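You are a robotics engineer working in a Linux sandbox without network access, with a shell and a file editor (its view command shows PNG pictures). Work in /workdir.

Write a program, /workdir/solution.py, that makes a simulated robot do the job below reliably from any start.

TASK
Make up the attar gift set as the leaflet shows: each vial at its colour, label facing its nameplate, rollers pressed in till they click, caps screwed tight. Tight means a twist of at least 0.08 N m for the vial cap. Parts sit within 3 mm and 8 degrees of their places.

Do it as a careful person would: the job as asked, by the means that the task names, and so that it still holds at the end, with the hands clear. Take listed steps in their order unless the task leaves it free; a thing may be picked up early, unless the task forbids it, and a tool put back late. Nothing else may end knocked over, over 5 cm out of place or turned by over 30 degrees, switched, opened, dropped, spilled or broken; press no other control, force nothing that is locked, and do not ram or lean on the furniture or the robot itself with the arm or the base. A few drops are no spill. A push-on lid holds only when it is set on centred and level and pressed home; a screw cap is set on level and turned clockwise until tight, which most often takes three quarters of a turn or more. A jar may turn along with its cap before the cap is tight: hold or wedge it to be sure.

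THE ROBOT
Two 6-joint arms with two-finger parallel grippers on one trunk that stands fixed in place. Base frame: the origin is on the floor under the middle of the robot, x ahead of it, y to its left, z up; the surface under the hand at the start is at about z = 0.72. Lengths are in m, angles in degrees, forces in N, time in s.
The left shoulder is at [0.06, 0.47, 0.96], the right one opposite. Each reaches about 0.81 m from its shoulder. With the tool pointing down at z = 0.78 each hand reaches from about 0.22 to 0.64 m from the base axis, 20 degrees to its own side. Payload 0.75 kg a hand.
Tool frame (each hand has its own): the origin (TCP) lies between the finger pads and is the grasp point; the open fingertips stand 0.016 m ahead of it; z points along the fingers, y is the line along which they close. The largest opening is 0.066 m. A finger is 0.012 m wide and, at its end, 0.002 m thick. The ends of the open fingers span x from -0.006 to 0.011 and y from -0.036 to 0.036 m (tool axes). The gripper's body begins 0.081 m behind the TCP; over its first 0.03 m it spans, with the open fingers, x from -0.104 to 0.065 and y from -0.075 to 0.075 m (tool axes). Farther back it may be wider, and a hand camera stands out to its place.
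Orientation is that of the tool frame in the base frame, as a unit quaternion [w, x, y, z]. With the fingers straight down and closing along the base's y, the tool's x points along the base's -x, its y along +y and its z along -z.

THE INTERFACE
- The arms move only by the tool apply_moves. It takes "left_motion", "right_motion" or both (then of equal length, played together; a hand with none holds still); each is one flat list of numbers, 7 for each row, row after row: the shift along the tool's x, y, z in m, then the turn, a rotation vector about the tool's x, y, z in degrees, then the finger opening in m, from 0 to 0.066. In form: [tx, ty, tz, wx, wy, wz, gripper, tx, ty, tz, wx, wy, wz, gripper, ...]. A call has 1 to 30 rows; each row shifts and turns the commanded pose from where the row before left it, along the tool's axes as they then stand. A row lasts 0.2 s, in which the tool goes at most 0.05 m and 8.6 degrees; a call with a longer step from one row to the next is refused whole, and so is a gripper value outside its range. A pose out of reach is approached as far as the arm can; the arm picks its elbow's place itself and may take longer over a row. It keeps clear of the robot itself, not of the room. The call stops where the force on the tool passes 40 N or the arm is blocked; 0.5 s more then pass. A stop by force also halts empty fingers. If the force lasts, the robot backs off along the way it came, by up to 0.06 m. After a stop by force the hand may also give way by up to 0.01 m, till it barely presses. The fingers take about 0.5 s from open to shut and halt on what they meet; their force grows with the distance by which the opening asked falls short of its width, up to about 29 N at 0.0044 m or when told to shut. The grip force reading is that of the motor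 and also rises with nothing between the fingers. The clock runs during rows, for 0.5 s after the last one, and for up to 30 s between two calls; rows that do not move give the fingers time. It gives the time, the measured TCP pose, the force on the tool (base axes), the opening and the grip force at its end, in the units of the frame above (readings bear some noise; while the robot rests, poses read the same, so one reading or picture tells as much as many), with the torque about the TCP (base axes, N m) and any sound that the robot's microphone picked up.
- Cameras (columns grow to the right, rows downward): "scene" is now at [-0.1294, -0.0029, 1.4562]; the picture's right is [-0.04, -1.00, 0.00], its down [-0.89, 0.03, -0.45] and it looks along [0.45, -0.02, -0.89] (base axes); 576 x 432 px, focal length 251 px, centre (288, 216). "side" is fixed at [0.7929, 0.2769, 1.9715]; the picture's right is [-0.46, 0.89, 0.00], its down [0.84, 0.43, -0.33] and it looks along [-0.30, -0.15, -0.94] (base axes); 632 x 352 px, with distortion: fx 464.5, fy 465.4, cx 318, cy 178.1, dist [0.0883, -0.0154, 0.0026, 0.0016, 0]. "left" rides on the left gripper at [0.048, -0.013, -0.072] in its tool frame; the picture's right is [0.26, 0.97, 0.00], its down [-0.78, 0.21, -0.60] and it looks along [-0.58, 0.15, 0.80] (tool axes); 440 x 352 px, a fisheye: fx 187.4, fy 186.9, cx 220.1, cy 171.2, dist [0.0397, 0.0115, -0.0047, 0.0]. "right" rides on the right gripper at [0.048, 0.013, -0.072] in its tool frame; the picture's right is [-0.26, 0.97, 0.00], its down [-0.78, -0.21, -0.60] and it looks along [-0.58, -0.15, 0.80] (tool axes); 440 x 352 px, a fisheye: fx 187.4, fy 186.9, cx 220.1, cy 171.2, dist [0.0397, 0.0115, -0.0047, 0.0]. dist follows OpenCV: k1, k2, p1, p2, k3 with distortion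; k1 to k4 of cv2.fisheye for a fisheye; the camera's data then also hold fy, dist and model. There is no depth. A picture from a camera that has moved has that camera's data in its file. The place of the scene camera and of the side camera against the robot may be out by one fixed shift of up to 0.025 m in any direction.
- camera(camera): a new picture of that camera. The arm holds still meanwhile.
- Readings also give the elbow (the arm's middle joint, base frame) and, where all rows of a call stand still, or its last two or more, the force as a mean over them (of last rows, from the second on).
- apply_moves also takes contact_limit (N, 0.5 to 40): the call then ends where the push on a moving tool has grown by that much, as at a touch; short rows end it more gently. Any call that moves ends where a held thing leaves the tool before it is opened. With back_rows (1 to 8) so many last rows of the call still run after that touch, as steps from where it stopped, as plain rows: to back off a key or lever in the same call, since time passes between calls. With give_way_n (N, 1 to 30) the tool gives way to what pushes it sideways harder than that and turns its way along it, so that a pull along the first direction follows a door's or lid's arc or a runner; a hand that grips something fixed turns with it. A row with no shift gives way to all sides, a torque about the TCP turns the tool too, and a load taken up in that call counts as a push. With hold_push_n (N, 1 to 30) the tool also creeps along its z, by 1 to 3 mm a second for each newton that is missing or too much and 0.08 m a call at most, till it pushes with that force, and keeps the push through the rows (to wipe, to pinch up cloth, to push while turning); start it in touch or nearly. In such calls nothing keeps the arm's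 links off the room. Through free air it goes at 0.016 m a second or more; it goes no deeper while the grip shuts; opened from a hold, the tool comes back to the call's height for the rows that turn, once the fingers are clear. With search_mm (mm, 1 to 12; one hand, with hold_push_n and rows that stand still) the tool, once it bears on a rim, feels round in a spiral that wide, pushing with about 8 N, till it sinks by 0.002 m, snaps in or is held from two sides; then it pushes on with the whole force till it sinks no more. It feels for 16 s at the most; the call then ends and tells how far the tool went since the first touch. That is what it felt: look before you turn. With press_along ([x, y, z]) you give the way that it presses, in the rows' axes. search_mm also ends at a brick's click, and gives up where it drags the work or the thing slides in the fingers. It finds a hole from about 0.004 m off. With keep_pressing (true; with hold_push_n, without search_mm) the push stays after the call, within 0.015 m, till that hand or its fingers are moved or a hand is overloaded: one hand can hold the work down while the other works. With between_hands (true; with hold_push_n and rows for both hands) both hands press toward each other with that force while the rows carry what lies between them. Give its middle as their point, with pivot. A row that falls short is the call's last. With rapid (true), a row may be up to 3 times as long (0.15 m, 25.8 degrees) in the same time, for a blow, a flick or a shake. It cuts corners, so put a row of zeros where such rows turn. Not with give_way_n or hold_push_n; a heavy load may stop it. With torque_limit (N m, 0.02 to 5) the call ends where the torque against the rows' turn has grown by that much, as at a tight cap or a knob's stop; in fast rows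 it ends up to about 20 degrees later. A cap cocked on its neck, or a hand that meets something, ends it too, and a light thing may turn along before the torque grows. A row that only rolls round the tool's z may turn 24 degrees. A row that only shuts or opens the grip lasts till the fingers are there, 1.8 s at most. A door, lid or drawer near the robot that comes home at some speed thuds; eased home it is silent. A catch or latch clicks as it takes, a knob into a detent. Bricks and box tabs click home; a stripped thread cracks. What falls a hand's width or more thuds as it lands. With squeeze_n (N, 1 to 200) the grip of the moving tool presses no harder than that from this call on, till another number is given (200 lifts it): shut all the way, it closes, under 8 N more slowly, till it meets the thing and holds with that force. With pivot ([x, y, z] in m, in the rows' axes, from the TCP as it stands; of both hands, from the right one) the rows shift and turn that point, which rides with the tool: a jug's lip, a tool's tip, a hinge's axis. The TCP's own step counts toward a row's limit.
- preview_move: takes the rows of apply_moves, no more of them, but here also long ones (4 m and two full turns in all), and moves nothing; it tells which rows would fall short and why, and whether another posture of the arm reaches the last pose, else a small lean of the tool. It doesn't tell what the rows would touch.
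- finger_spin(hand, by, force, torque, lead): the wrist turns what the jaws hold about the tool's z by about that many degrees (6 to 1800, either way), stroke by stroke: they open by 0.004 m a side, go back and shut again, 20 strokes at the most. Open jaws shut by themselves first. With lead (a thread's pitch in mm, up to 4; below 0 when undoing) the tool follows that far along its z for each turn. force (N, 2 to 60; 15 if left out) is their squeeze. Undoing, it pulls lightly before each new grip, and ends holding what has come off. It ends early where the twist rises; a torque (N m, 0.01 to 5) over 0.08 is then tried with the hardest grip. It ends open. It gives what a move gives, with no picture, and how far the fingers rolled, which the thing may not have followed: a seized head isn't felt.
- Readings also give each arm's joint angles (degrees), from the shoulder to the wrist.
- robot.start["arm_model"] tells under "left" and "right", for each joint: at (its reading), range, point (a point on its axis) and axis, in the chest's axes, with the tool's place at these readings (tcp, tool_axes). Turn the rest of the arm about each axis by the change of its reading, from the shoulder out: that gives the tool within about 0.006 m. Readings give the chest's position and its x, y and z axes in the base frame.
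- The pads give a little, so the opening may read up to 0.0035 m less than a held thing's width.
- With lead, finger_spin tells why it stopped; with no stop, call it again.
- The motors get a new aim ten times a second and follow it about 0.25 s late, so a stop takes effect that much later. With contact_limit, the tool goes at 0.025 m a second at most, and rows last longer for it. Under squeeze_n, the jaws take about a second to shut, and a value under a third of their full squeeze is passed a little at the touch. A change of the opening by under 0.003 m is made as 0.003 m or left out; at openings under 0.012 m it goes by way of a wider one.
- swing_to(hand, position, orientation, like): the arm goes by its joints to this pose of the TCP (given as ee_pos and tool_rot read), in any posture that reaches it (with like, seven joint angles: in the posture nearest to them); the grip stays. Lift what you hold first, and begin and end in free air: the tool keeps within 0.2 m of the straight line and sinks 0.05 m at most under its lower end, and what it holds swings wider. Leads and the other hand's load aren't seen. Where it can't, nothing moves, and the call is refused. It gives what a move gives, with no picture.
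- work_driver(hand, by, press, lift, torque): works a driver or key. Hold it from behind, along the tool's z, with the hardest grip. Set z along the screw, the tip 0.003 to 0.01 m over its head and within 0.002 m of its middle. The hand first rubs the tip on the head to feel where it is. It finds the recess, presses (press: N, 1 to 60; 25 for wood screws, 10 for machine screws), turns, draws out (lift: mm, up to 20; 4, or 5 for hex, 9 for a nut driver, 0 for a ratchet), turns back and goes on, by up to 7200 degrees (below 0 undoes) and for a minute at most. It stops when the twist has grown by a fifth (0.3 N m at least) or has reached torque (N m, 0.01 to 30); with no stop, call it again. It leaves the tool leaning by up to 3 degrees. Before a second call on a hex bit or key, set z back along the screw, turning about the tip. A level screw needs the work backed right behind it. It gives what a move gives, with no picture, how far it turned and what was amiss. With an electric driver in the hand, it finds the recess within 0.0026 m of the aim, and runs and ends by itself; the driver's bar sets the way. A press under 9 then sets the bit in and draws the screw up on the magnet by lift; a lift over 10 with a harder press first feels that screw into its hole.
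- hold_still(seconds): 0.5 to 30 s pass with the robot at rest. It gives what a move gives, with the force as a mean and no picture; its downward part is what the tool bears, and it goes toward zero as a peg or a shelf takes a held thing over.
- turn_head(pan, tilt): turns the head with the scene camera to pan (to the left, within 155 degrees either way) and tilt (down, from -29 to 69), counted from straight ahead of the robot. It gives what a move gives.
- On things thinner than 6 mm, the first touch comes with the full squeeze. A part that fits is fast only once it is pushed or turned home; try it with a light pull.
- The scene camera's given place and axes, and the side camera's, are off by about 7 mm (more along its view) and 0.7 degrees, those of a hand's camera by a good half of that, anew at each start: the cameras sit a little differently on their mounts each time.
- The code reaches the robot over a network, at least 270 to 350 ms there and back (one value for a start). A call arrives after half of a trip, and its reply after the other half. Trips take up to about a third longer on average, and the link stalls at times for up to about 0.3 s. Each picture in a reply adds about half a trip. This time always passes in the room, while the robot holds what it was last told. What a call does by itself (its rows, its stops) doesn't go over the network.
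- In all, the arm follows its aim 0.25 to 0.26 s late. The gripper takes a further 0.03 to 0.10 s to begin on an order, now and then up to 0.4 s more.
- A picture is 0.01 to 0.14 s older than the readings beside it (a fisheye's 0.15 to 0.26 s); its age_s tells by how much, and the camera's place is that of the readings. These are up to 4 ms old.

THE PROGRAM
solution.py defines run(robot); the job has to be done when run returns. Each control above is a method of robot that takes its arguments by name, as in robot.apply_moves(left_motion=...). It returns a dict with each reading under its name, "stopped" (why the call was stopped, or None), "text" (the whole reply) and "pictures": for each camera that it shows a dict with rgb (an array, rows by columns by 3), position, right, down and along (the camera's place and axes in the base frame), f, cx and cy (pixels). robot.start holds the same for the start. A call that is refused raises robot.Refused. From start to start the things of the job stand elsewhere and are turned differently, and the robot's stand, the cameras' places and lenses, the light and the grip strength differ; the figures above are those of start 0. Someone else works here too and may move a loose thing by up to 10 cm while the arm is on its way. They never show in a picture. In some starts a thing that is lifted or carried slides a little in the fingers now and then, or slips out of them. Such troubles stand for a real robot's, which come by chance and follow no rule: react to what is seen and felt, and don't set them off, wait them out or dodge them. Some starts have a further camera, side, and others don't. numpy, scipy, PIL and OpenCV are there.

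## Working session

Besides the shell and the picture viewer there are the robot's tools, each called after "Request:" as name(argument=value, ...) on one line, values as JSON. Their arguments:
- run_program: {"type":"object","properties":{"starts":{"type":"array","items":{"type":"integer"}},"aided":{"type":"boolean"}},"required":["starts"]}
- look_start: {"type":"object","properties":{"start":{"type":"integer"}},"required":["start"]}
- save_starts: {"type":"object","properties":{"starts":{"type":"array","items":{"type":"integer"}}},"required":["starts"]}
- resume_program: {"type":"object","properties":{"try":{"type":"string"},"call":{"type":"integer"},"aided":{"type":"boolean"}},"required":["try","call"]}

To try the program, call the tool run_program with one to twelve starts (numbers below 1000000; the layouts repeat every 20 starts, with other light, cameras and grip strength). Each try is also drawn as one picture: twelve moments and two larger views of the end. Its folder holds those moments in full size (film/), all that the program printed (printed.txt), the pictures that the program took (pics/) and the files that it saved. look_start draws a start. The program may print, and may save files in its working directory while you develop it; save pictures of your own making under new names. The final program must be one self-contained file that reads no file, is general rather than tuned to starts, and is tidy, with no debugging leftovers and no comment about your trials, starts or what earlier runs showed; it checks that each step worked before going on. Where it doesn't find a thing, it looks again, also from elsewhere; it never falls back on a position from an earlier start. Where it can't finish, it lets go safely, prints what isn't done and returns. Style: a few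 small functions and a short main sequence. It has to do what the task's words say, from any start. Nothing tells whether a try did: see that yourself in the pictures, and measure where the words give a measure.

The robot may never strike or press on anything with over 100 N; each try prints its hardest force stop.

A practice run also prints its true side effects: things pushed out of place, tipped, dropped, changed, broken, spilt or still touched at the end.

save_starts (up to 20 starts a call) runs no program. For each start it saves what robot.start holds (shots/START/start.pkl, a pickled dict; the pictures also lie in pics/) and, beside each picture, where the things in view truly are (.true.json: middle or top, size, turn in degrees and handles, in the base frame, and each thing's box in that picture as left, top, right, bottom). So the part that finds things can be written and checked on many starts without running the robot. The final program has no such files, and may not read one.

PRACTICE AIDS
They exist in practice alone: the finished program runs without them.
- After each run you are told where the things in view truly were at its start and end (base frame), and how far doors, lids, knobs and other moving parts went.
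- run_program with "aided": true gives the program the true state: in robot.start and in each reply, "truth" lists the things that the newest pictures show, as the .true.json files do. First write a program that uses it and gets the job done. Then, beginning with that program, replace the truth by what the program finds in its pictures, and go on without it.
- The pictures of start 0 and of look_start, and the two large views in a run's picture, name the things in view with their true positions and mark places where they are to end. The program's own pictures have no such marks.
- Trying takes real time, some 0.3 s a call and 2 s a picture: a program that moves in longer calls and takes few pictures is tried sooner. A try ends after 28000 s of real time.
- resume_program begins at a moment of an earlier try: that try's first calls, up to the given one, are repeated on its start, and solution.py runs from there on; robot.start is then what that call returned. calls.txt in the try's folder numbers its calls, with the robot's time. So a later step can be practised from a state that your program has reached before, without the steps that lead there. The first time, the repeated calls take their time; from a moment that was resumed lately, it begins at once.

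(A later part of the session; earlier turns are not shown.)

View /workdir/runs/003_start0/film.png

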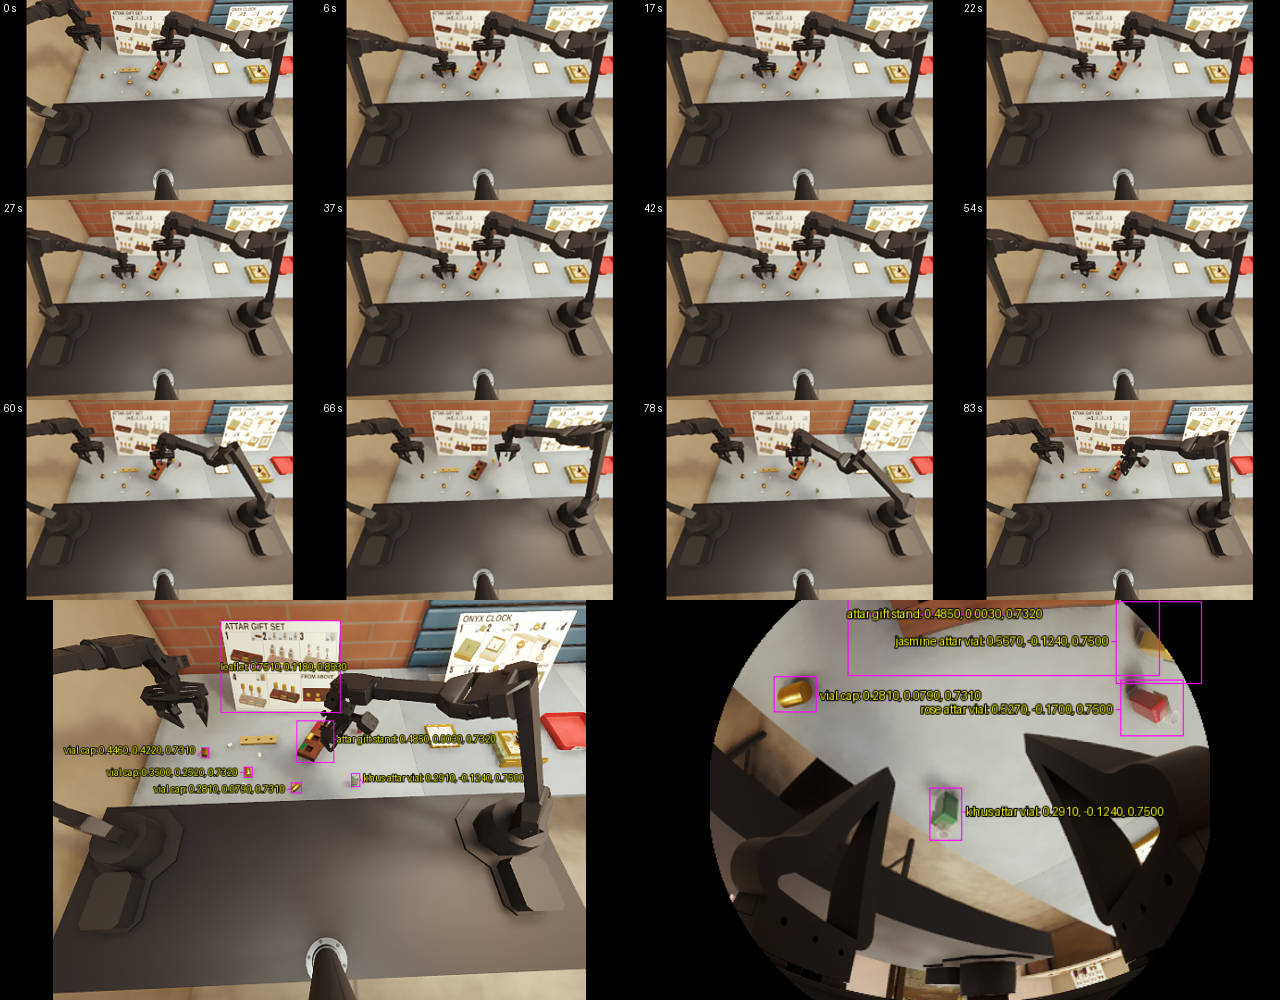

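```bash
cd /workdir; cat > sheet.py <<'E'
import sys,cv2,numpy as np,os
def sheet(files,out='v/a.png',cols=3,scale=1.3,crop=None,flip=False):
    ims=[]
    for f in files:
        im=cv2.imread(f) if isinstance(f,str) else f
        if crop: im=im[crop[1]:crop[3],crop[0]:crop[2]]
        if flip: im=im[::-1,::-1]
        im=cv2.resize(im,None,fx=scale,fy=scale,interpolation=cv2.INTER_CUBIC)
        if isinstance(f,str): cv2.putText(im,os.path.basename(f)[:-4],(3,14),0,0.5,(0,255,0),1)
        ims.append(im)
    h=max(i.shape[0] for i in ims); w=max(i.shape[1] for i in ims)
    ims=[np.pad(i,((0,h-i.shape[0]),(0,w-i.shape[1]),(0,0))) for i in ims]
    while len(ims)%cols: ims.append(np.zeros_like(ims[0]))
    cv2.imwrite(out,np.vstack([np.hstack(ims[i:i+cols]) for i in range(0,len(ims),cols)]))
if __name__=='__main__':
    import argparse
    a=argparse.ArgumentParser(); a.add_argument('f',nargs='+'); a.add_argument('-c',type=int,default=3); a.add_argument('-s',type=float,default=1.2); a.add_argument('-o',default='v/a.png'); a.add_argument('--crop',type=int,nargs=4)
    a=a.parse_args(); sheet(a.f,a.o,a.c,a.s,a.crop)
E
P=runs/003_start0/pics; python3 sheet.py $P/004_left.png $P/007_left.png $P/060_left.png $P/063_left.png -c 2 -s 1.8; python3 sheet.py $P/069_right.png $P/072_right.png $P/075_right.png $P/083_right.png -c 2 -s 1.8 -o v/b.png
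```

```text
(no output)
```

View /workdir/v/a.png

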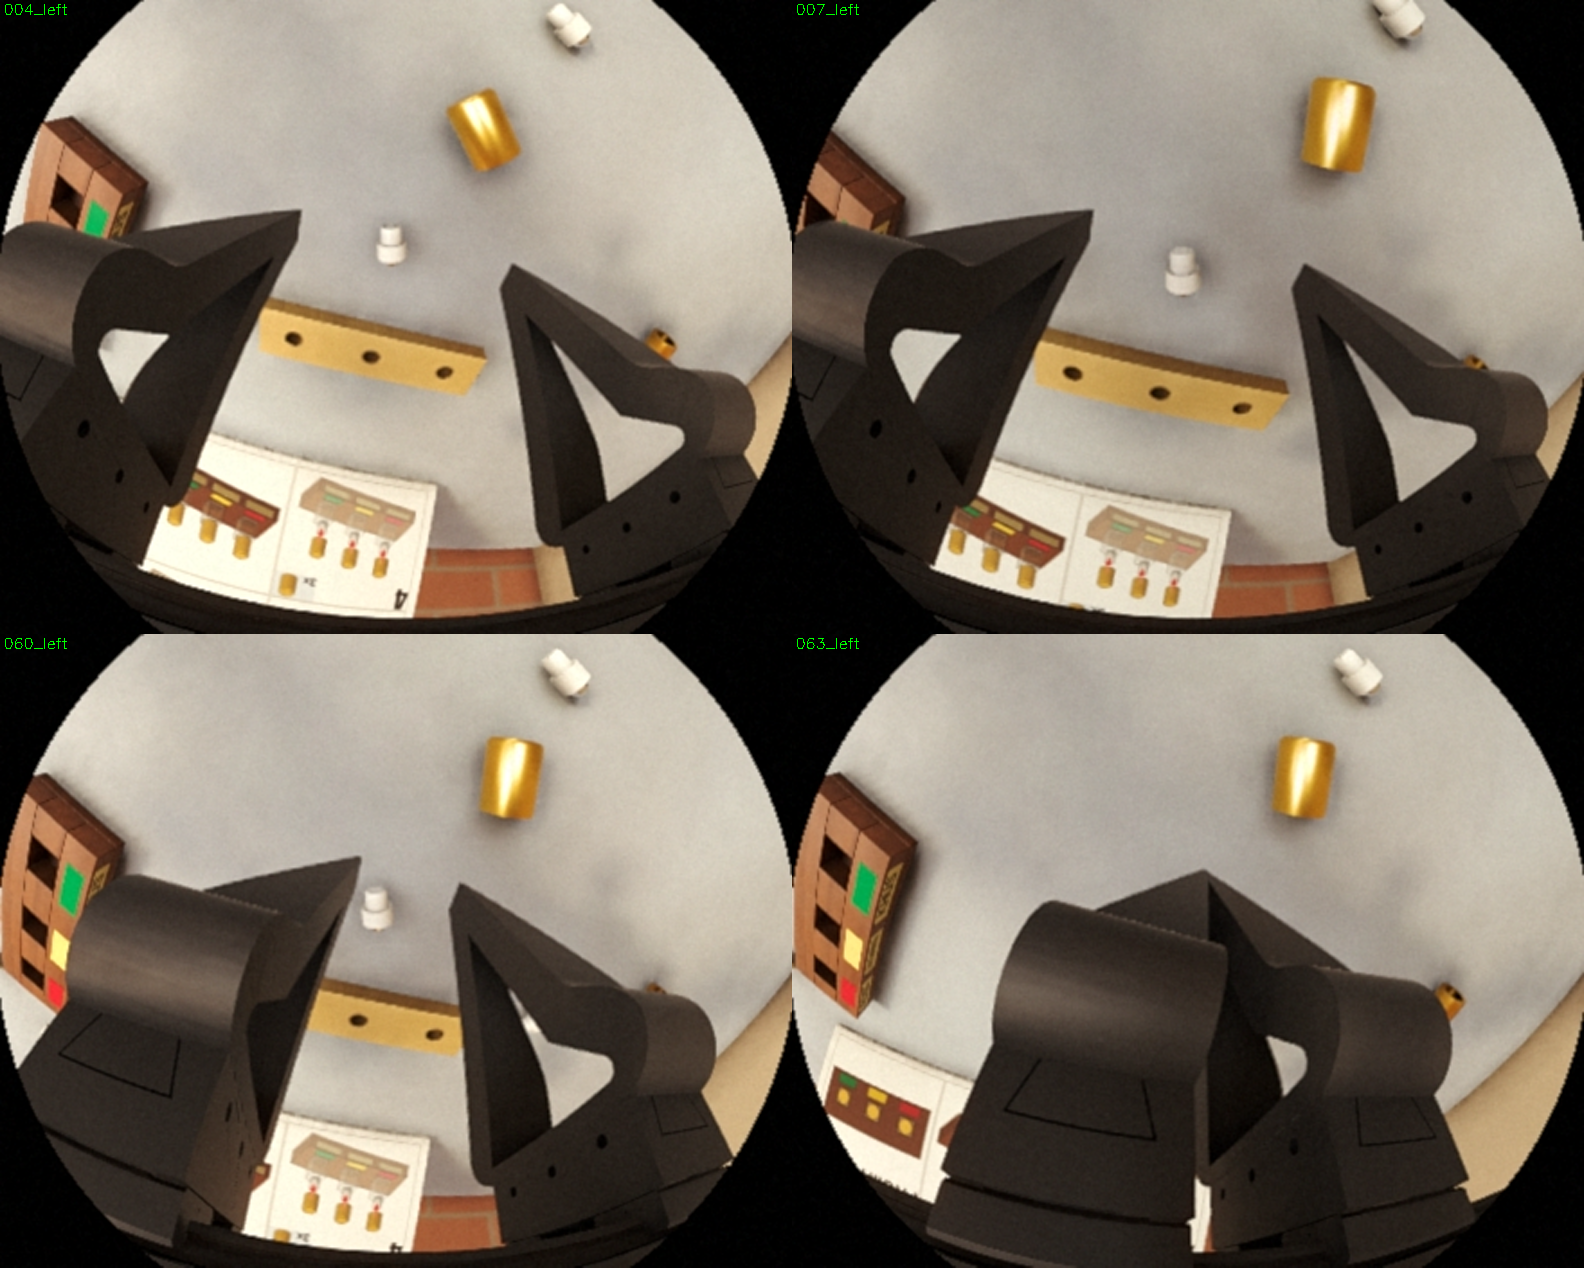

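View /workdir/v/b.png

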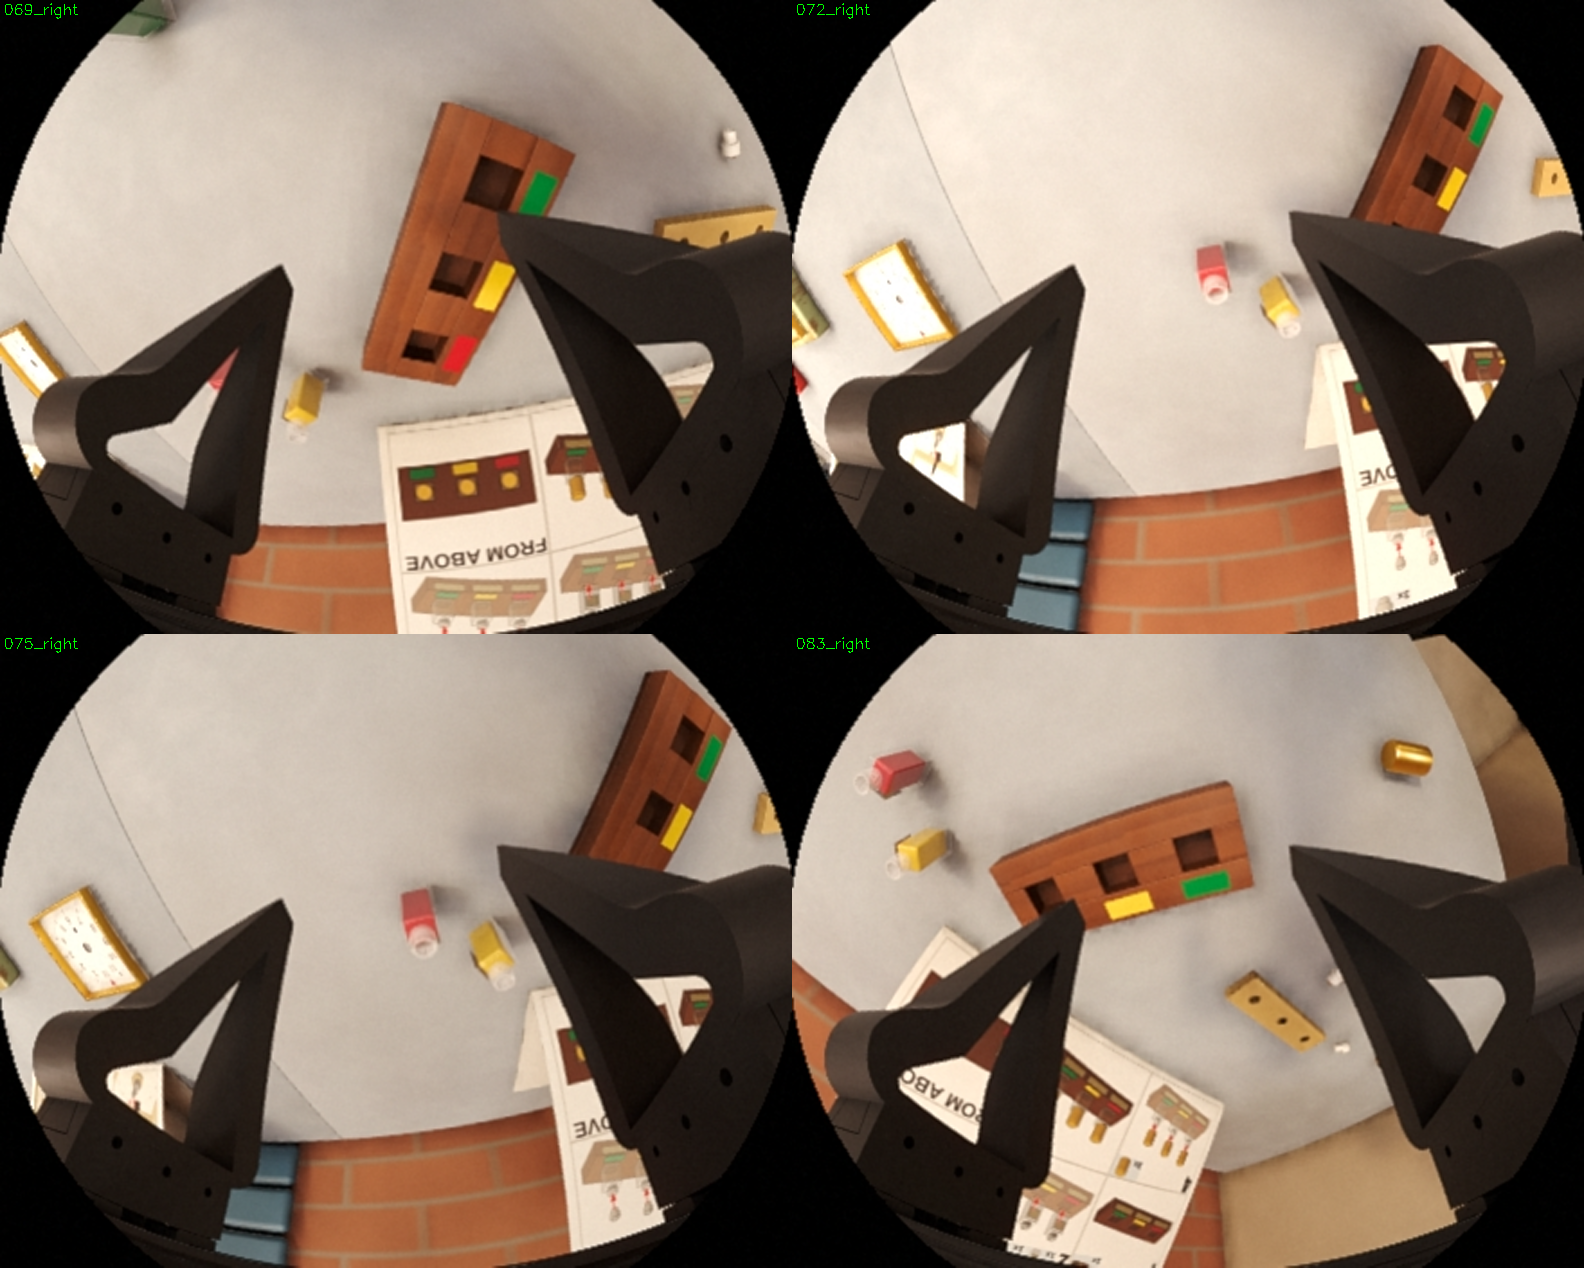

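```bash
cd /workdir; cat > kin.py <<'E'
import numpy as np
from scipy.spatial.transform import Rotation as Rot
UP=np.array([0,0,1.])
def rot(axis,a):
    return Rot.from_rotvec(np.asarray(axis,float)*a).as_matrix()
def Rx(a): c,s=np.cos(a),np.sin(a); return np.array([[1,0,0],[0,c,-s],[0,s,c]])
def Ry(a): c,s=np.cos(a),np.sin(a); return np.array([[c,0,s],[0,1,0],[-s,0,c]])
def Rz(a): c,s=np.cos(a),np.sin(a); return np.array([[c,-s,0],[s,c,0],[0,0,1]])
def se3(R=np.eye(3),p=(0,0,0)):
    T=np.eye(4);T[:3,:3]=R;T[:3,3]=p;return T
def inv(T): return se3(T[:3,:3].T,-T[:3,:3].T@T[:3,3])
SH={'left':np.array([0.06,0.47,0.96]),'right':np.array([0.06,-0.47,0.96])}
L1=np.hypot(0.3,0.0595);A1=np.arctan2(0.0595,0.3);L2=0.3;L3=0.1997
def canon(h,j):
    q=np.radians([j[0],j[1],j[3],j[4],j[5],j[6]])
    return q*(np.array([-1,1,1,-1,1,-1]) if h=='left' else 1)
def fk(h,q,L3=L3):
    R=Rz(q[0]); p=SH[h]+R@Ry(q[1]+A1)@[0,0,L1]
    R=R@Ry(q[1]+q[2]); p=p+R@[0,0,L2]
    R=R@Rz(q[3])@Ry(q[4])@Rz(q[5])
    return se3(R,p+R@[0,0,L3])
def ik(h,T,flip=False):
    w=T[:3,3]-L3*T[:3,2]-SH[h]
    az=np.arctan2(w[1],w[0]); r=np.hypot(w[0],w[1]); d=np.linalg.norm(w)
    c=(d*d-L1*L1-L2*L2)/(2*L1*L2)
    if abs(c)>1: return None
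    e=np.arccos(c)
    q1=np.arctan2(r,w[2])-np.arctan2(L2*np.sin(e),L1+L2*np.cos(e))-A1; q2=e+A1
    W=(Rz(az)@Ry(q1+q2)).T@T[:3,:3]
    s=-1 if flip else 1
    return np.array([az,q1,q2,np.arctan2(s*W[1,2],s*W[0,2]),s*np.arccos(np.clip(W[2,2],-1,1)),np.arctan2(s*W[2,1],-s*W[2,0])])
def read(r,h):
    q=r[h+'_tool_rot']; return se3(Rot.from_quat([q[1],q[2],q[3],q[0]]).as_matrix(),r[h+'_ee_pos'])
E
python3 - <<'E'
import pickle,numpy as np
from kin import *
np.set_printoptions(precision=2,suppress=True,linewidth=200)
for s in range(0,20,3):
    st=pickle.load(open(f'shots/{s}/start.pkl','rb'))
    for h in('left','right'):
        m=st['arm_model'][h]
        q=canon(h,m['at']);T=fk(h,q);Tm=read(st,h)
        P=np.array(m['point'])
        print(s,h,(T[:3,3]-Tm[:3,3])*1e3,np.degrees(Rot.from_matrix(T[:3,:3].T@Tm[:3,:3]).as_rotvec()),np.degrees(ik(h,Tm)-q),np.linalg.norm(P[3]-P[1]).round(4),np.linalg.norm(P[5]-P[3]).round(4),np.linalg.norm(P[5]-m['tcp']).round(4), st['chest axes'][0])
E
```

```text
0 left [-0.01 -0.14  0.02] [-0.08  0.   -0.08] [-0.02  0.01 -0.01  0.08  0.03 -0.11] 0.3059 0.2999 0.1997 [1.0, 0.0004, 0.0]
0 right [-0.12 -0.11  0.17] [ 0.02 -0.02  0.03] [ 0.01  0.04 -0.04 -0.03 -0.    0.04] 0.3059 0.3001 0.1997 [1.0, 0.0004, 0.0]
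3 left [ 0.05 -0.24  0.18] [-0.01  0.01 -0.08] [ 0.04 -0.01  0.05  0.   -0.03 -0.04] 0.3058 0.3001 0.1998 [1.0, 0.0004, 0.0]
3 right [-0.23 -0.28  0.11] [-0.03  0.    0.07] [ 0.04  0.03 -0.02  0.02  0.    0.11] 0.3058 0.3 0.1998 [1.0, 0.0004, 0.0]
6 left [-0.19  0.04  0.1 ] [-0.04 -0.06 -0.07] [-0.01  0.03 -0.03  0.07 -0.01 -0.08] 0.3058 0.3 0.1997 [1.0, 0.0, 0.0]
6 right [ 0.01 -0.24  0.29] [-0.04 -0.08  0.06] [ 0.04 -0.02  0.09 -0.03 -0.15  0.1 ] 0.3059 0.3 0.1997 [1.0, 0.0, 0.0]
9 left [ 0.   -0.04  0.02] [ 0.04 -0.05 -0.05] [-0.   -0.05  0.08  0.02 -0.09 -0.06] 0.3058 0.2999 0.1997 [1.0, 0.0004, 0.0]
9 right [-0.15 -0.33 -0.16] [-0.06 -0.03 -0.06] [ 0.    0.03 -0.08  0.   -0.02 -0.06] 0.3058 0.3 0.1997 [1.0, 0.0004, 0.0]
12 left [-0.04 -0.    0.09] [ 0.05 -0.04  0.02] [ 0.01 -0.04  0.07 -0.01 -0.09  0.02] 0.3059 0.3 0.1998 [1.0, 0.0, 0.0]
12 right [-0.18 -0.17  0.16] [-0.01 -0.08  0.01] [ 0.02  0.01  0.01 -0.06 -0.08  0.02] 0.3058 0.3001 0.1997 [1.0, 0.0, 0.0]
15 left [-0.11  0.16  0.02] [-0.04 -0.11  0.02] [-0.05  0.02 -0.02  0.11 -0.03 -0.03] 0.3059 0.3 0.1997 [1.0, 0.0, 0.0]
15 right [-0.13 -0.31 -0.05] [-0.08 -0.11  0.06] [ 0.02 -0.03  0.03 -0.01 -0.13  0.09] 0.3059 0.2999 0.1997 [1.0, 0.0, 0.0]
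18 left [-0.29 -0.06 -0.04] [ 0.07 -0.07  0.  ] [ 0.04 -0.03  0.02 -0.01 -0.09  0.05] 0.3058 0.3001 0.1997 [1.0, 0.0, 0.0]
18 right [-0.1  -0.03  0.14] [-0.05  0.06 -0.01] [-0.04  0.01  0.02  0.07 -0.04 -0.04] 0.3059 0.3 0.1997 [1.0, 0.0, 0.0]
```

```bash
cd /workdir; sed -i 's/L1=np.hypot(0.3,0.0595);A1=np.arctan2(0.0595,0.3)/L1=np.hypot(0.3,0.06);A1=np.arctan2(0.06,0.3)/' kin.py
cat > devarm.py <<'E'
import pickle
np.set_printoptions(precision=2,suppress=True,linewidth=200)
LOG=[]
LO=np.radians([-175,-104,2,-175,-105,-175]);HI=np.radians([175,70,178,175,126,175])
def tool(p,az,tilt,flip=False):
    """tool leaning by tilt so that it points toward azimuth az; flip: small camera on the upper side"""
    R=Rz(np.radians(az))@Ry(np.radians(180-tilt))
    return se3(R@Rz(np.pi) if flip else R,p)
class Arm:
    def __init__(s,robot,h):
        s.robot=robot;s.h=h;s.r=robot.start
        s.qc=ik(h,read(robot.start,h)); s.g=0.066
    def meas(s):
        qj=canon(s.h,s.r[s.h+'_joint angles']); T=read(s.r,s.h)
        q=ik(s.h,T,qj[4]<0)
        return qj if q is None or np.abs(q-qj).max()>0.01 else q
    def rows(s,q0,q1,lin=0.035,ang=7.5,n=1):
        while True:
            Ts=[fk(s.h,q0+(q1-q0)*k/n) for k in range(n+1)]
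            D=[inv(a)@b for a,b in zip(Ts,Ts[1:])]
            rows=[list(d[:3,3])+list(np.degrees(Rot.from_matrix(d[:3,:3]).as_rotvec()))+[s.g] for d in D]
            if max(np.linalg.norm(r[:3]) for r in rows)<=lin and max(np.linalg.norm(r[3:6]) for r in rows)<=ang and np.abs(q1-q0).max()/n<0.2: return rows
            n+=1
    def go(s,q,g=None,tag='',still=0,n=1,**kw):
        if g is not None: s.g=g
        rows=s.rows(s.qc,q,n=n)+[[0]*6+[s.g]]*still
        for i in range(0,len(rows),30):
            s.r=s.robot.apply_moves(**{s.h+'_motion':[float(x) for r in rows[i:i+30] for x in r]},**kw)
        dq=q-s.qc; s.qc=q.copy()
        LOG.append(('move',s.h,tag,q.copy(),s.r))
        extra=[l for l in s.r['text'].split('\n') if not l.startswith(('t:','left_','right_','chest','head','left joints','right joints'))]
        print(s.h,tag,'t',s.r['t'],'dq',np.degrees(dq),'lag',np.degrees(q-s.meas()),s.r[s.h+'_contact_force'],s.r[s.h+'_opening'],extra or '')
        return s.r
    def cam(s,tag=''):
        r=s.robot.camera(camera=s.h); LOG.append(('cam',s.h,tag,s.qc.copy(),s.r,r)); return r
E
cat > exp.py <<'E'
def run(robot):
    arms={h:Arm(robot,h) for h in('left','right')}
    S=[t for t in robot.start['truth'] if 'stand' in t['name']][0]; c=np.array(S['centre'])
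    park={'left':ik('left',tool([0.38,0.47,1.0],0,0)),'right':ik('right',tool([0.38,-0.47,1.0],0,0))}
    rng=np.random.default_rng(0)
    LOG.append(('start',robot.start))
    for h in arms: arms[h].go(park[h],tag='park')
    for h in arms:
        a=arms[h]
        az0=np.degrees(np.arctan2(c[1]-SH[h][1],c[0]-SH[h][0]))
        k=0
        while k<14:
            az=az0+rng.uniform(-70,70); tilt=rng.uniform(5,50); flip=rng.random()<0.5
            T=tool([0,0,0],az,tilt,flip)
            view=T[:3,:3]@np.array([-0.42,0,0.9])
            if view[2]>-0.55: continue
            p=np.array([c[0],c[1],0.744])+rng.uniform(-0.015,0.015,3)-view*rng.uniform(0.16,0.24)-T[:3,:3]@[0.048,0,-0.072]
            T[:3,3]=p
            if p[2]<0.82: continue
            q=ik(h,T)
            if q is None or (q<LO+0.1).any() or (q>HI-0.1).any() or q[2]<0.5 or abs(q[4])<0.25: continue
            if min(fk(h,a.qc+(q-a.qc)*u)[2,3] for u in np.linspace(0,1,20))<0.815: continue
            a.go(q,tag=f'view{k} az{az-az0:.0f} tilt{tilt:.0f} {flip} {np.degrees(q)}',still=2); a.cam()
            if k in(3,9):
                for j in range(6):
                    for d in (2,-2,-2,2):
                        e=np.zeros(6);e[j]=np.radians(d)*(1 if j<3 else 2); a.go(a.qc+e,tag=f'j{j}',n=2)
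                        if k==3 and j in(0,3,4,5) and (np.abs(a.qc-q).max()<1e-6): a.cam(f'j{j}')
            k+=1
        a.go(park[h],tag='park')
    pickle.dump(LOG,open('log.pkl','wb'))
E
cat kin.py devarm.py exp.py > solution.py
```

```text
(no output)
```

Request:
run_program(starts=[0,7,9], aided=true)

```text
start 0: the program ran to its end; ended at 296 s after 178 calls; force stops 0; side effects: none; picture: runs/004_start0/film.png
truly, at the start (base frame, m): attar gift stand middle [0.485, 0.003, 0.732], turned 151.0 degrees; rose attar vial middle [0.527, -0.17, 0.75], turned 91.0 degrees; jasmine attar vial middle [0.567, -0.124, 0.75], turned 30.0 degrees; khus attar vial middle [0.291, -0.124, 0.75], turned -87.0 degrees; roller plug middle [0.428, 0.218, 0.727], turned -162.0 degrees; vial cap middle [0.281, 0.079, 0.731], turned 138.0 degrees; roller plug middle [0.479, 0.336, 0.727], turned -47.0 degrees; vial cap middle [0.38, 0.214, 0.731], turned 80.0 degrees; roller plug middle [0.3, 0.26, 0.727], turned -111.0 degrees; vial cap middle [0.446, 0.422, 0.731], turned -178.0 degrees; leaflet middle [0.751, 0.118, 0.853], turned -94.0 degrees
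truly, at the end (base frame, m): attar gift stand middle [0.485, 0.003, 0.732], turned 151.0 degrees; rose attar vial middle [0.527, -0.17, 0.75], turned 91.0 degrees; jasmine attar vial middle [0.567, -0.124, 0.75], turned 30.0 degrees; khus attar vial middle [0.291, -0.124, 0.75], turned -87.0 degrees; roller plug middle [0.428, 0.218, 0.727], turned -162.0 degrees; vial cap middle [0.281, 0.079, 0.731], turned 138.0 degrees; roller plug middle [0.479, 0.336, 0.727], turned -47.0 degrees; vial cap middle [0.38, 0.214, 0.731], turned 80.0 degrees; roller plug middle [0.3, 0.26, 0.727], turned -111.0 degrees; vial cap middle [0.446, 0.422, 0.731], turned -178.0 degrees; new dial middle [0.49, -0.49, 0.727], turned -90.0 degrees; knurled dome nut middle [0.42, -0.74, 0.784], turned -90.0 degrees; minute hand middle [0.44, -0.74, 0.774], turned -90.0 degrees; hour hand middle [0.432, -0.74, 0.765], turned -90.0 degrees; knurled ring nut middle [0.42, -0.74, 0.757], turned -90.0 degrees; stained dial middle [0.42, -0.74, 0.757], turned -90.0 degrees
.1, -0.3] 0.066 
right j2 t 242.4 dq [ 0.  0. -2.  0.  0.  0.] lag [-0.02 -0.13  0.21 -0.38 -0.47  0.04] [-7.2, -6.8, -1.0] 0.066 
right j2 t 243.7 dq [0. 0. 2. 0. 0. 0.] lag [-0.02 -0.11  1.3  -0.12 -0.54 -0.31] [1.0, 0.4, 1.9] 0.066 
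right j3 t 244.9 dq [0. 0. 0. 4. 0. 0.] lag [ 0.   -0.15  0.95  0.05 -0.57 -0.17] [-3.4, -3.4, -0.5] 0.066 
right j3 t 246.2 dq [ 0.  0.  0. -4.  0.  0.] lag [-0.01 -0.15  0.79 -0.47 -0.67 -0.03] [-6.6, -4.9, 0.1] 0.066 
right j3 t 247.5 dq [ 0.  0.  0. -4.  0.  0.] lag [-0.02 -0.3   1.13 -0.25 -0.73 -0.27] [-2.7, -2.1, 1.1] 0.066 
right j3 t 248.8 dq [0. 0. 0. 4. 0. 0.] lag [-0.04 -0.24  0.95  0.27 -0.51 -0.2 ] [-1.1, -0.3, 2.0] 0.066 
right j4 t 250.2 dq [0. 0. 0. 0. 4. 0.] lag [-0.02 -0.25  0.9  -0.32 -0.39  0.01] [-1.5, -0.7, 0.8] 0.066 
right j4 t 251.4 dq [ 0.  0.  0.  0. -4.  0.] lag [-0.04 -0.32  0.97 -0.3  -0.79 -0.06] [4.0, 2.9, 0.9] 0.066 
right j4 t 252.7 dq [ 0.  0.  0.  0. -4.  0.] lag [-0.04 -0.28  0.9  -0.21 -0.97 -0.25] [-1.7, -2.5, 0.4] 0.066 
right j4 t 254.1 dq [0. 0. 0. 0. 4. 0.] lag [-0.02 -0.3   0.97 -0.24 -0.54 -0.1 ] [-5.4, -5.0, -0.8] 0.066 
right j5 t 255.6 dq [0. 0. 0. 0. 0. 4.] lag [ 0.02 -0.26  0.72 -0.17 -0.5   0.05] [-7.1, -6.1, -0.8] 0.066 
right j5 t 257.0 dq [ 0.  0.  0.  0.  0. -4.] lag [-0.   -0.19  0.67 -0.05 -0.56 -0.27] [-1.7, -0.4, 0.9] 0.066 
right j5 t 258.2 dq [ 0.  0.  0.  0.  0. -4.] lag [-0.   -0.16  0.62 -0.09 -0.49 -0.16] [-1.1, -1.1, 1.0] 0.066 
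right j5 t 259.5 dq [0. 0. 0. 0. 0. 4.] lag [-0.02 -0.3   0.91 -0.   -0.6   0.07] [-8.8, -6.9, -0.7] 0.066 
right view10 az42 tilt20 False [ 38.37  44.35  67.31  18.11  57.27 -59.95] t 265.8 dq [  -0.92   -3.39   14.79   -4.08   -5.64 -184.55] lag [-0.25 -1.66  0.89 -0.37 -0.48 -0.4 ] [8.1, 8.4, -2.5] 0.066 
right view11 az-57 tilt23 True [  54.86   61.13   29.98  -20.54   79.14 -114.16] t 270.2 dq [ 16.49  16.79 -37.33 -38.66  21.87 -54.21] lag [ 0.14 -1.05  2.47 -0.4  -1.38  0.36] [-7.0, -11.2, -2.3] 0.066 
right view12 az51 tilt30 True [ 36.6   53.36  50.32  29.79  64.35 107.44] t 280.0 dq [-18.26  -7.77  20.34  50.33 -14.78 221.6 ] lag [-0.13 -2.12  1.31 -0.29 -0.58  0.05] [11.9, 8.1, -2.7] 0.066 
right view13 az-45 tilt35 True [  60.51   49.85   59.61  -36.34   55.83 -105.12] t 289.9 dq [  23.91   -3.52    9.28  -66.13   -8.52 -212.57] lag [ 0.15 -1.65  0.92 -0.44 -0.36  0.3 ] [2.4, 4.7, -3.1] 0.066 
right park t 296.2 dq [-60.51 -56.07  49.14  36.34  21.65 105.12] lag [ 0.25 -0.86 -0.05 -0.82  0.45  0.78] [5.4, 0.0, 0.2] 0.066

start 7: the program ran to its end; ended at 315 s after 181 calls; force stops 0; side effects: none; picture: runs/004_start7/film.png
truly, at the start (base frame, m): attar gift stand middle [0.403, -0.008, 0.732], turned -180.0 degrees; rose attar vial middle [0.477, -0.293, 0.75], turned 173.0 degrees; jasmine attar vial middle [0.384, -0.173, 0.75], turned -121.0 degrees; khus attar vial middle [0.26, -0.127, 0.75], turned -56.0 degrees; roller plug middle [0.517, 0.098, 0.727], turned 145.0 degrees; vial cap middle [0.321, 0.139, 0.731], turned 136.0 degrees; roller plug middle [0.602, 0.213, 0.727], turned -107.0 degrees; vial cap middle [0.357, 0.078, 0.731], turned -29.0 degrees; roller plug middle [0.282, -0.001, 0.727], turned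 -122.0 degrees; vial cap middle [0.342, 0.284, 0.731], turned -42.0 degrees
truly, at the end (base frame, m): attar gift stand middle [0.403, -0.008, 0.732], turned -180.0 degrees; rose attar vial middle [0.477, -0.293, 0.75], turned 173.0 degrees; jasmine attar vial middle [0.384, -0.173, 0.75], turned -121.0 degrees; khus attar vial middle [0.26, -0.127, 0.75], turned -56.0 degrees; roller plug middle [0.517, 0.098, 0.727], turned 145.0 degrees; vial cap middle [0.321, 0.139, 0.731], turned 136.0 degrees; roller plug middle [0.602, 0.213, 0.727], turned -107.0 degrees; vial cap middle [0.357, 0.078, 0.731], turned -29.0 degrees; roller plug middle [0.282, -0.001, 0.727], turned -122.0 degrees; vial cap middle [0.342, 0.284, 0.731], turned -42.0 degrees; new dial middle [0.49, -0.49, 0.727], turned -90.0 degrees; knurled dome nut middle [0.42, -0.74, 0.784], turned -90.0 degrees; minute hand middle [0.439, -0.74, 0.774], turned -90.0 degrees; hour hand middle [0.432, -0.74, 0.765], turned -90.0 degrees; knurled ring nut middle [0.42, -0.74, 0.757], turned -90.0 degrees; stained dial middle [0.42, -0.74, 0.757], turned -90.0 degrees
  0.23 -0.14] [-4.8, -7.6, 0.6] 0.066 
right j2 t 269.3 dq [ 0.  0. -2.  0.  0.  0.] lag [-0.16  0.18 -0.66 -0.13  0.04 -0.16] [-5.7, -8.7, -0.9] 0.066 
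right j2 t 270.6 dq [0. 0. 2. 0. 0. 0.] lag [-0.14  0.13  0.23 -0.03  0.23 -0.15] [1.3, 3.0, 2.4] 0.066 
right j3 t 271.8 dq [0. 0. 0. 4. 0. 0.] lag [-0.14  0.21 -0.08  0.29  0.38 -0.13] [0.6, 2.6, 1.4] 0.066 
right j3 t 273.1 dq [ 0.  0.  0. -4.  0.  0.] lag [-0.11  0.21 -0.03 -0.37  0.02 -0.01] [-2.0, -2.3, 0.1] 0.066 
right j3 t 274.5 dq [ 0.  0.  0. -4.  0.  0.] lag [-0.12  0.12 -0.1  -0.33  0.41  0.  ] [1.2, -0.6, 0.5] 0.066 
right j3 t 275.8 dq [0. 0. 0. 4. 0. 0.] lag [-0.08  0.12 -0.09 -0.   -0.05  0.01] [-2.4, -4.7, 0.6] 0.066 
right j4 t 277.0 dq [0. 0. 0. 0. 4. 0.] lag [-0.08  0.17 -0.2  -0.03  0.87 -0.13] [1.2, 2.6, 1.3] 0.066 
right j4 t 278.3 dq [ 0.  0.  0.  0. -4.  0.] lag [-0.1   0.2  -0.29 -0.08 -0.35 -0.08] [-3.0, -5.0, 2.3] 0.066 
right j4 t 279.6 dq [ 0.  0.  0.  0. -4.  0.] lag [-0.09  0.11 -0.15 -0.04 -0.37 -0.01] [-3.1, -3.8, 1.8] 0.066 
right j4 t 280.8 dq [0. 0. 0. 0. 4. 0.] lag [-0.11  0.22 -0.32 -0.03  0.43 -0.16] [-2.7, -5.1, 0.0] 0.066 
right j5 t 282.1 dq [0. 0. 0. 0. 0. 4.] lag [-0.12  0.15 -0.17 -0.04  0.07  0.29] [-1.5, -3.4, 0.7] 0.066 
right j5 t 283.4 dq [ 0.  0.  0.  0.  0. -4.] lag [-0.12  0.1  -0.18  0.06 -0.06 -0.28] [-3.1, -5.2, 1.1] 0.066 
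right j5 t 284.6 dq [ 0.  0.  0.  0.  0. -4.] lag [-0.11  0.12 -0.2  -0.1   0.06 -0.2 ] [-4.6, -7.9, 0.6] 0.066 
right j5 t 285.8 dq [0. 0. 0. 0. 0. 4.] lag [-0.11  0.14 -0.22 -0.1   0.3   0.33] [-1.9, -2.6, 0.7] 0.066 
right view10 az-25 tilt37 True [  62.8    31.14   95.84  -45.23   28.98 -109.49] t 294.0 dq [   1.74  -13.02   32.83  -37.2   -40.88 -179.42] lag [ 0.13 -1.19 -0.1   0.53  0.33 -0.95] [3.4, 6.1, -4.0] 0.066 
right view11 az-42 tilt41 True [ 66.91  29.12  92.51 -50.9   44.83 -90.96] t 296.3 dq [ 4.11 -2.02 -3.33 -5.67 15.85 18.54] lag [-0.03 -1.2  -0.94  0.38  0.3  -0.85] [0.7, 0.9, -4.0] 0.066 
right view12 az22 tilt46 True [ 40.42  22.27 109.6   73.61  25.32  82.38] t 307.6 dq [-26.49  -6.85  17.09 124.51 -19.51 173.33] lag [-0.08 -1.18  0.07 -1.78 -0.54  1.75] [6.6, 5.1, -3.8] 0.066 
right view13 az39 tilt27 True [ 43.58  34.03  77.69  25.41  52.81 118.04] t 310.3 dq [  3.16  11.76 -31.91 -48.2   27.49  35.66] lag [ 0.23  0.57 -1.28 -0.89  0.69  0.7 ] [-5.8, -5.2, -0.4] 0.066 
right park t 314.7 dq [ -43.58  -40.25   31.05  -25.41   24.67 -118.04] lag [ 0.48 -0.86 -0.14 -1.06  0.53  0.49] [6.6, 0.1, 0.8] 0.066

start 9: the program ran to its end; ended at 285 s after 176 calls; force stops 0; side effects: none; picture: runs/004_start9/film.png
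truly, at the start (base frame, m): attar gift stand middle [0.489, 0.013, 0.732], turned -86.0 degrees; rose attar vial middle [0.417, -0.181, 0.75], turned 142.0 degrees; jasmine attar vial middle [0.511, -0.17, 0.75], turned -44.0 degrees; khus attar vial middle [0.309, -0.157, 0.75], turned -20.0 degrees; roller plug middle [0.395, 0.138, 0.727], turned 102.0 degrees; vial cap middle [0.367, 0.057, 0.731], turned 4.0 degrees; roller plug middle [0.415, 0.22, 0.727], turned -123.0 degrees; vial cap middle [0.257, 0.138, 0.731], turned 104.0 degrees; roller plug middle [0.28, -0.045, 0.727], turned 39.0 degrees; vial cap middle [0.4, 0.317, 0.731], turned 41.0 degrees
truly, at the end (base frame, m): attar gift stand middle [0.489, 0.013, 0.732], turned -86.0 degrees; rose attar vial middle [0.417, -0.181, 0.75], turned 142.0 degrees; jasmine attar vial middle [0.511, -0.17, 0.75], turned -44.0 degrees; khus attar vial middle [0.309, -0.157, 0.75], turned -20.0 degrees; roller plug middle [0.395, 0.138, 0.727], turned 102.0 degrees; vial cap middle [0.367, 0.057, 0.731], turned 4.0 degrees; roller plug middle [0.415, 0.22, 0.727], turned -123.0 degrees; vial cap middle [0.257, 0.138, 0.731], turned 104.0 degrees; roller plug middle [0.28, -0.045, 0.727], turned 39.0 degrees; vial cap middle [0.4, 0.317, 0.731], turned 41.0 degrees; new dial middle [0.44, -0.49, 0.727], turned -90.0 degrees; knurled dome nut middle [0.37, -0.74, 0.784], turned -90.0 degrees; minute hand middle [0.39, -0.74, 0.774], turned -90.0 degrees; hour hand middle [0.382, -0.74, 0.765], turned -90.0 degrees; knurled ring nut middle [0.37, -0.74, 0.757], turned -90.0 degrees; stained dial middle [0.37, -0.74, 0.757], turned -90.0 degrees
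 0.03] [-3.7, -2.5, 1.5] 0.066 
right j2 t 237.2 dq [ 0.  0. -2.  0.  0.  0.] lag [ 0.23  0.07 -0.42 -0.97 -0.51  0.92] [-4.1, -3.0, 1.2] 0.066 
right j2 t 238.4 dq [0. 0. 2. 0. 0. 0.] lag [ 0.12  0.07  0.15  0.03 -0.05 -0.11] [3.1, 1.6, 0.0] 0.066 
right j3 t 239.6 dq [0. 0. 0. 4. 0. 0.] lag [ 0.17  0.06  0.15  0.32 -0.36 -0.21] [0.6, 1.7, 0.1] 0.066 
right j3 t 240.9 dq [ 0.  0.  0. -4.  0.  0.] lag [ 0.14  0.1   0.   -0.83 -0.19  0.33] [0.1, -0.4, 1.0] 0.066 
right j3 t 242.1 dq [ 0.  0.  0. -4.  0.  0.] lag [ 0.09  0.1   0.08 -0.56 -0.23  0.06] [-1.4, -2.1, 0.6] 0.066 
right j3 t 243.3 dq [0. 0. 0. 4. 0. 0.] lag [ 0.14  0.09  0.13 -0.38 -0.36  0.58] [-1.1, -1.0, 1.3] 0.066 
right j4 t 244.6 dq [0. 0. 0. 0. 4. 0.] lag [ 0.14  0.1   0.06 -0.48 -0.25  0.59] [-2.1, -1.6, 1.0] 0.066 
right j4 t 245.8 dq [ 0.  0.  0.  0. -4.  0.] lag [ 0.13  0.1   0.07 -0.47 -0.93  0.42] [-3.4, -2.5, 0.4] 0.066 
right j4 t 247.0 dq [ 0.  0.  0.  0. -4.  0.] lag [ 0.12  0.09  0.05 -0.18 -0.51 -0.01] [-2.5, -1.6, 1.0] 0.066 
right j4 t 248.3 dq [0. 0. 0. 0. 4. 0.] lag [ 0.09  0.09  0.09  0.04  0.02 -0.18] [-1.3, -0.7, 0.8] 0.066 
right j5 t 249.5 dq [0. 0. 0. 0. 0. 4.] lag [-0.    0.11  0.06  0.19 -0.11 -0.5 ] [-1.5, -1.0, 1.0] 0.066 
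right j5 t 250.7 dq [ 0.  0.  0.  0.  0. -4.] lag [-0.1   0.04  0.13  0.24 -0.12 -0.87] [1.4, 0.2, 1.3] 0.066 
right j5 t 251.9 dq [ 0.  0.  0.  0.  0. -4.] lag [-0.1   0.09  0.02 -0.37 -0.21 -0.02] [-3.2, -1.9, 0.5] 0.066 
right j5 t 253.2 dq [0. 0. 0. 0. 0. 4.] lag [-0.13  0.08  0.11  0.18 -0.28 -0.02] [-0.4, 0.1, 0.9] 0.066 
right view10 az39 tilt27 True [ 39.78  50.68  46.91  21.67  65.31 125.87] t 255.4 dq [  2.35  18.04 -43.95 -36.34  38.    24.73] lag [ 0.26 -0.38  0.94 -0.4  -0.6   0.23] [-9.5, -7.2, -0.5] 0.066 
right view11 az42 tilt20 False [ 38.89  46.51  63.17  17.7   59.09 -59.04] t 262.1 dq [  -0.89   -4.17   16.26   -3.97   -6.22 -184.9 ] lag [-0.26 -1.71  0.26 -0.34  0.24 -0.23] [9.5, 6.9, -3.0] 0.066 
right view12 az51 tilt30 True [ 37.13  56.42  44.35  29.11  66.8  109.2 ] t 268.6 dq [ -1.76   9.91 -18.82  11.4    7.7  168.24] lag [-0.13 -0.74  1.57  0.19 -1.01 -0.09] [-10.3, -6.4, -0.4] 0.066 
right view13 az-45 tilt35 True [  60.61   52.31   54.8   -35.39   57.61 -106.98] t 278.8 dq [  23.48   -4.11   10.45  -64.5    -9.19 -216.18] lag [ 0.26 -1.87  0.75 -0.44 -0.34  0.32] [4.9, 9.9, -3.6] 0.066 
right park t 285.2 dq [-60.61 -58.53  53.95  35.39  19.87 106.98] lag [ 0.49 -1.19  0.41 -0.82  0.2   1.02] [6.4, 0.9, 1.0] 0.066
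```

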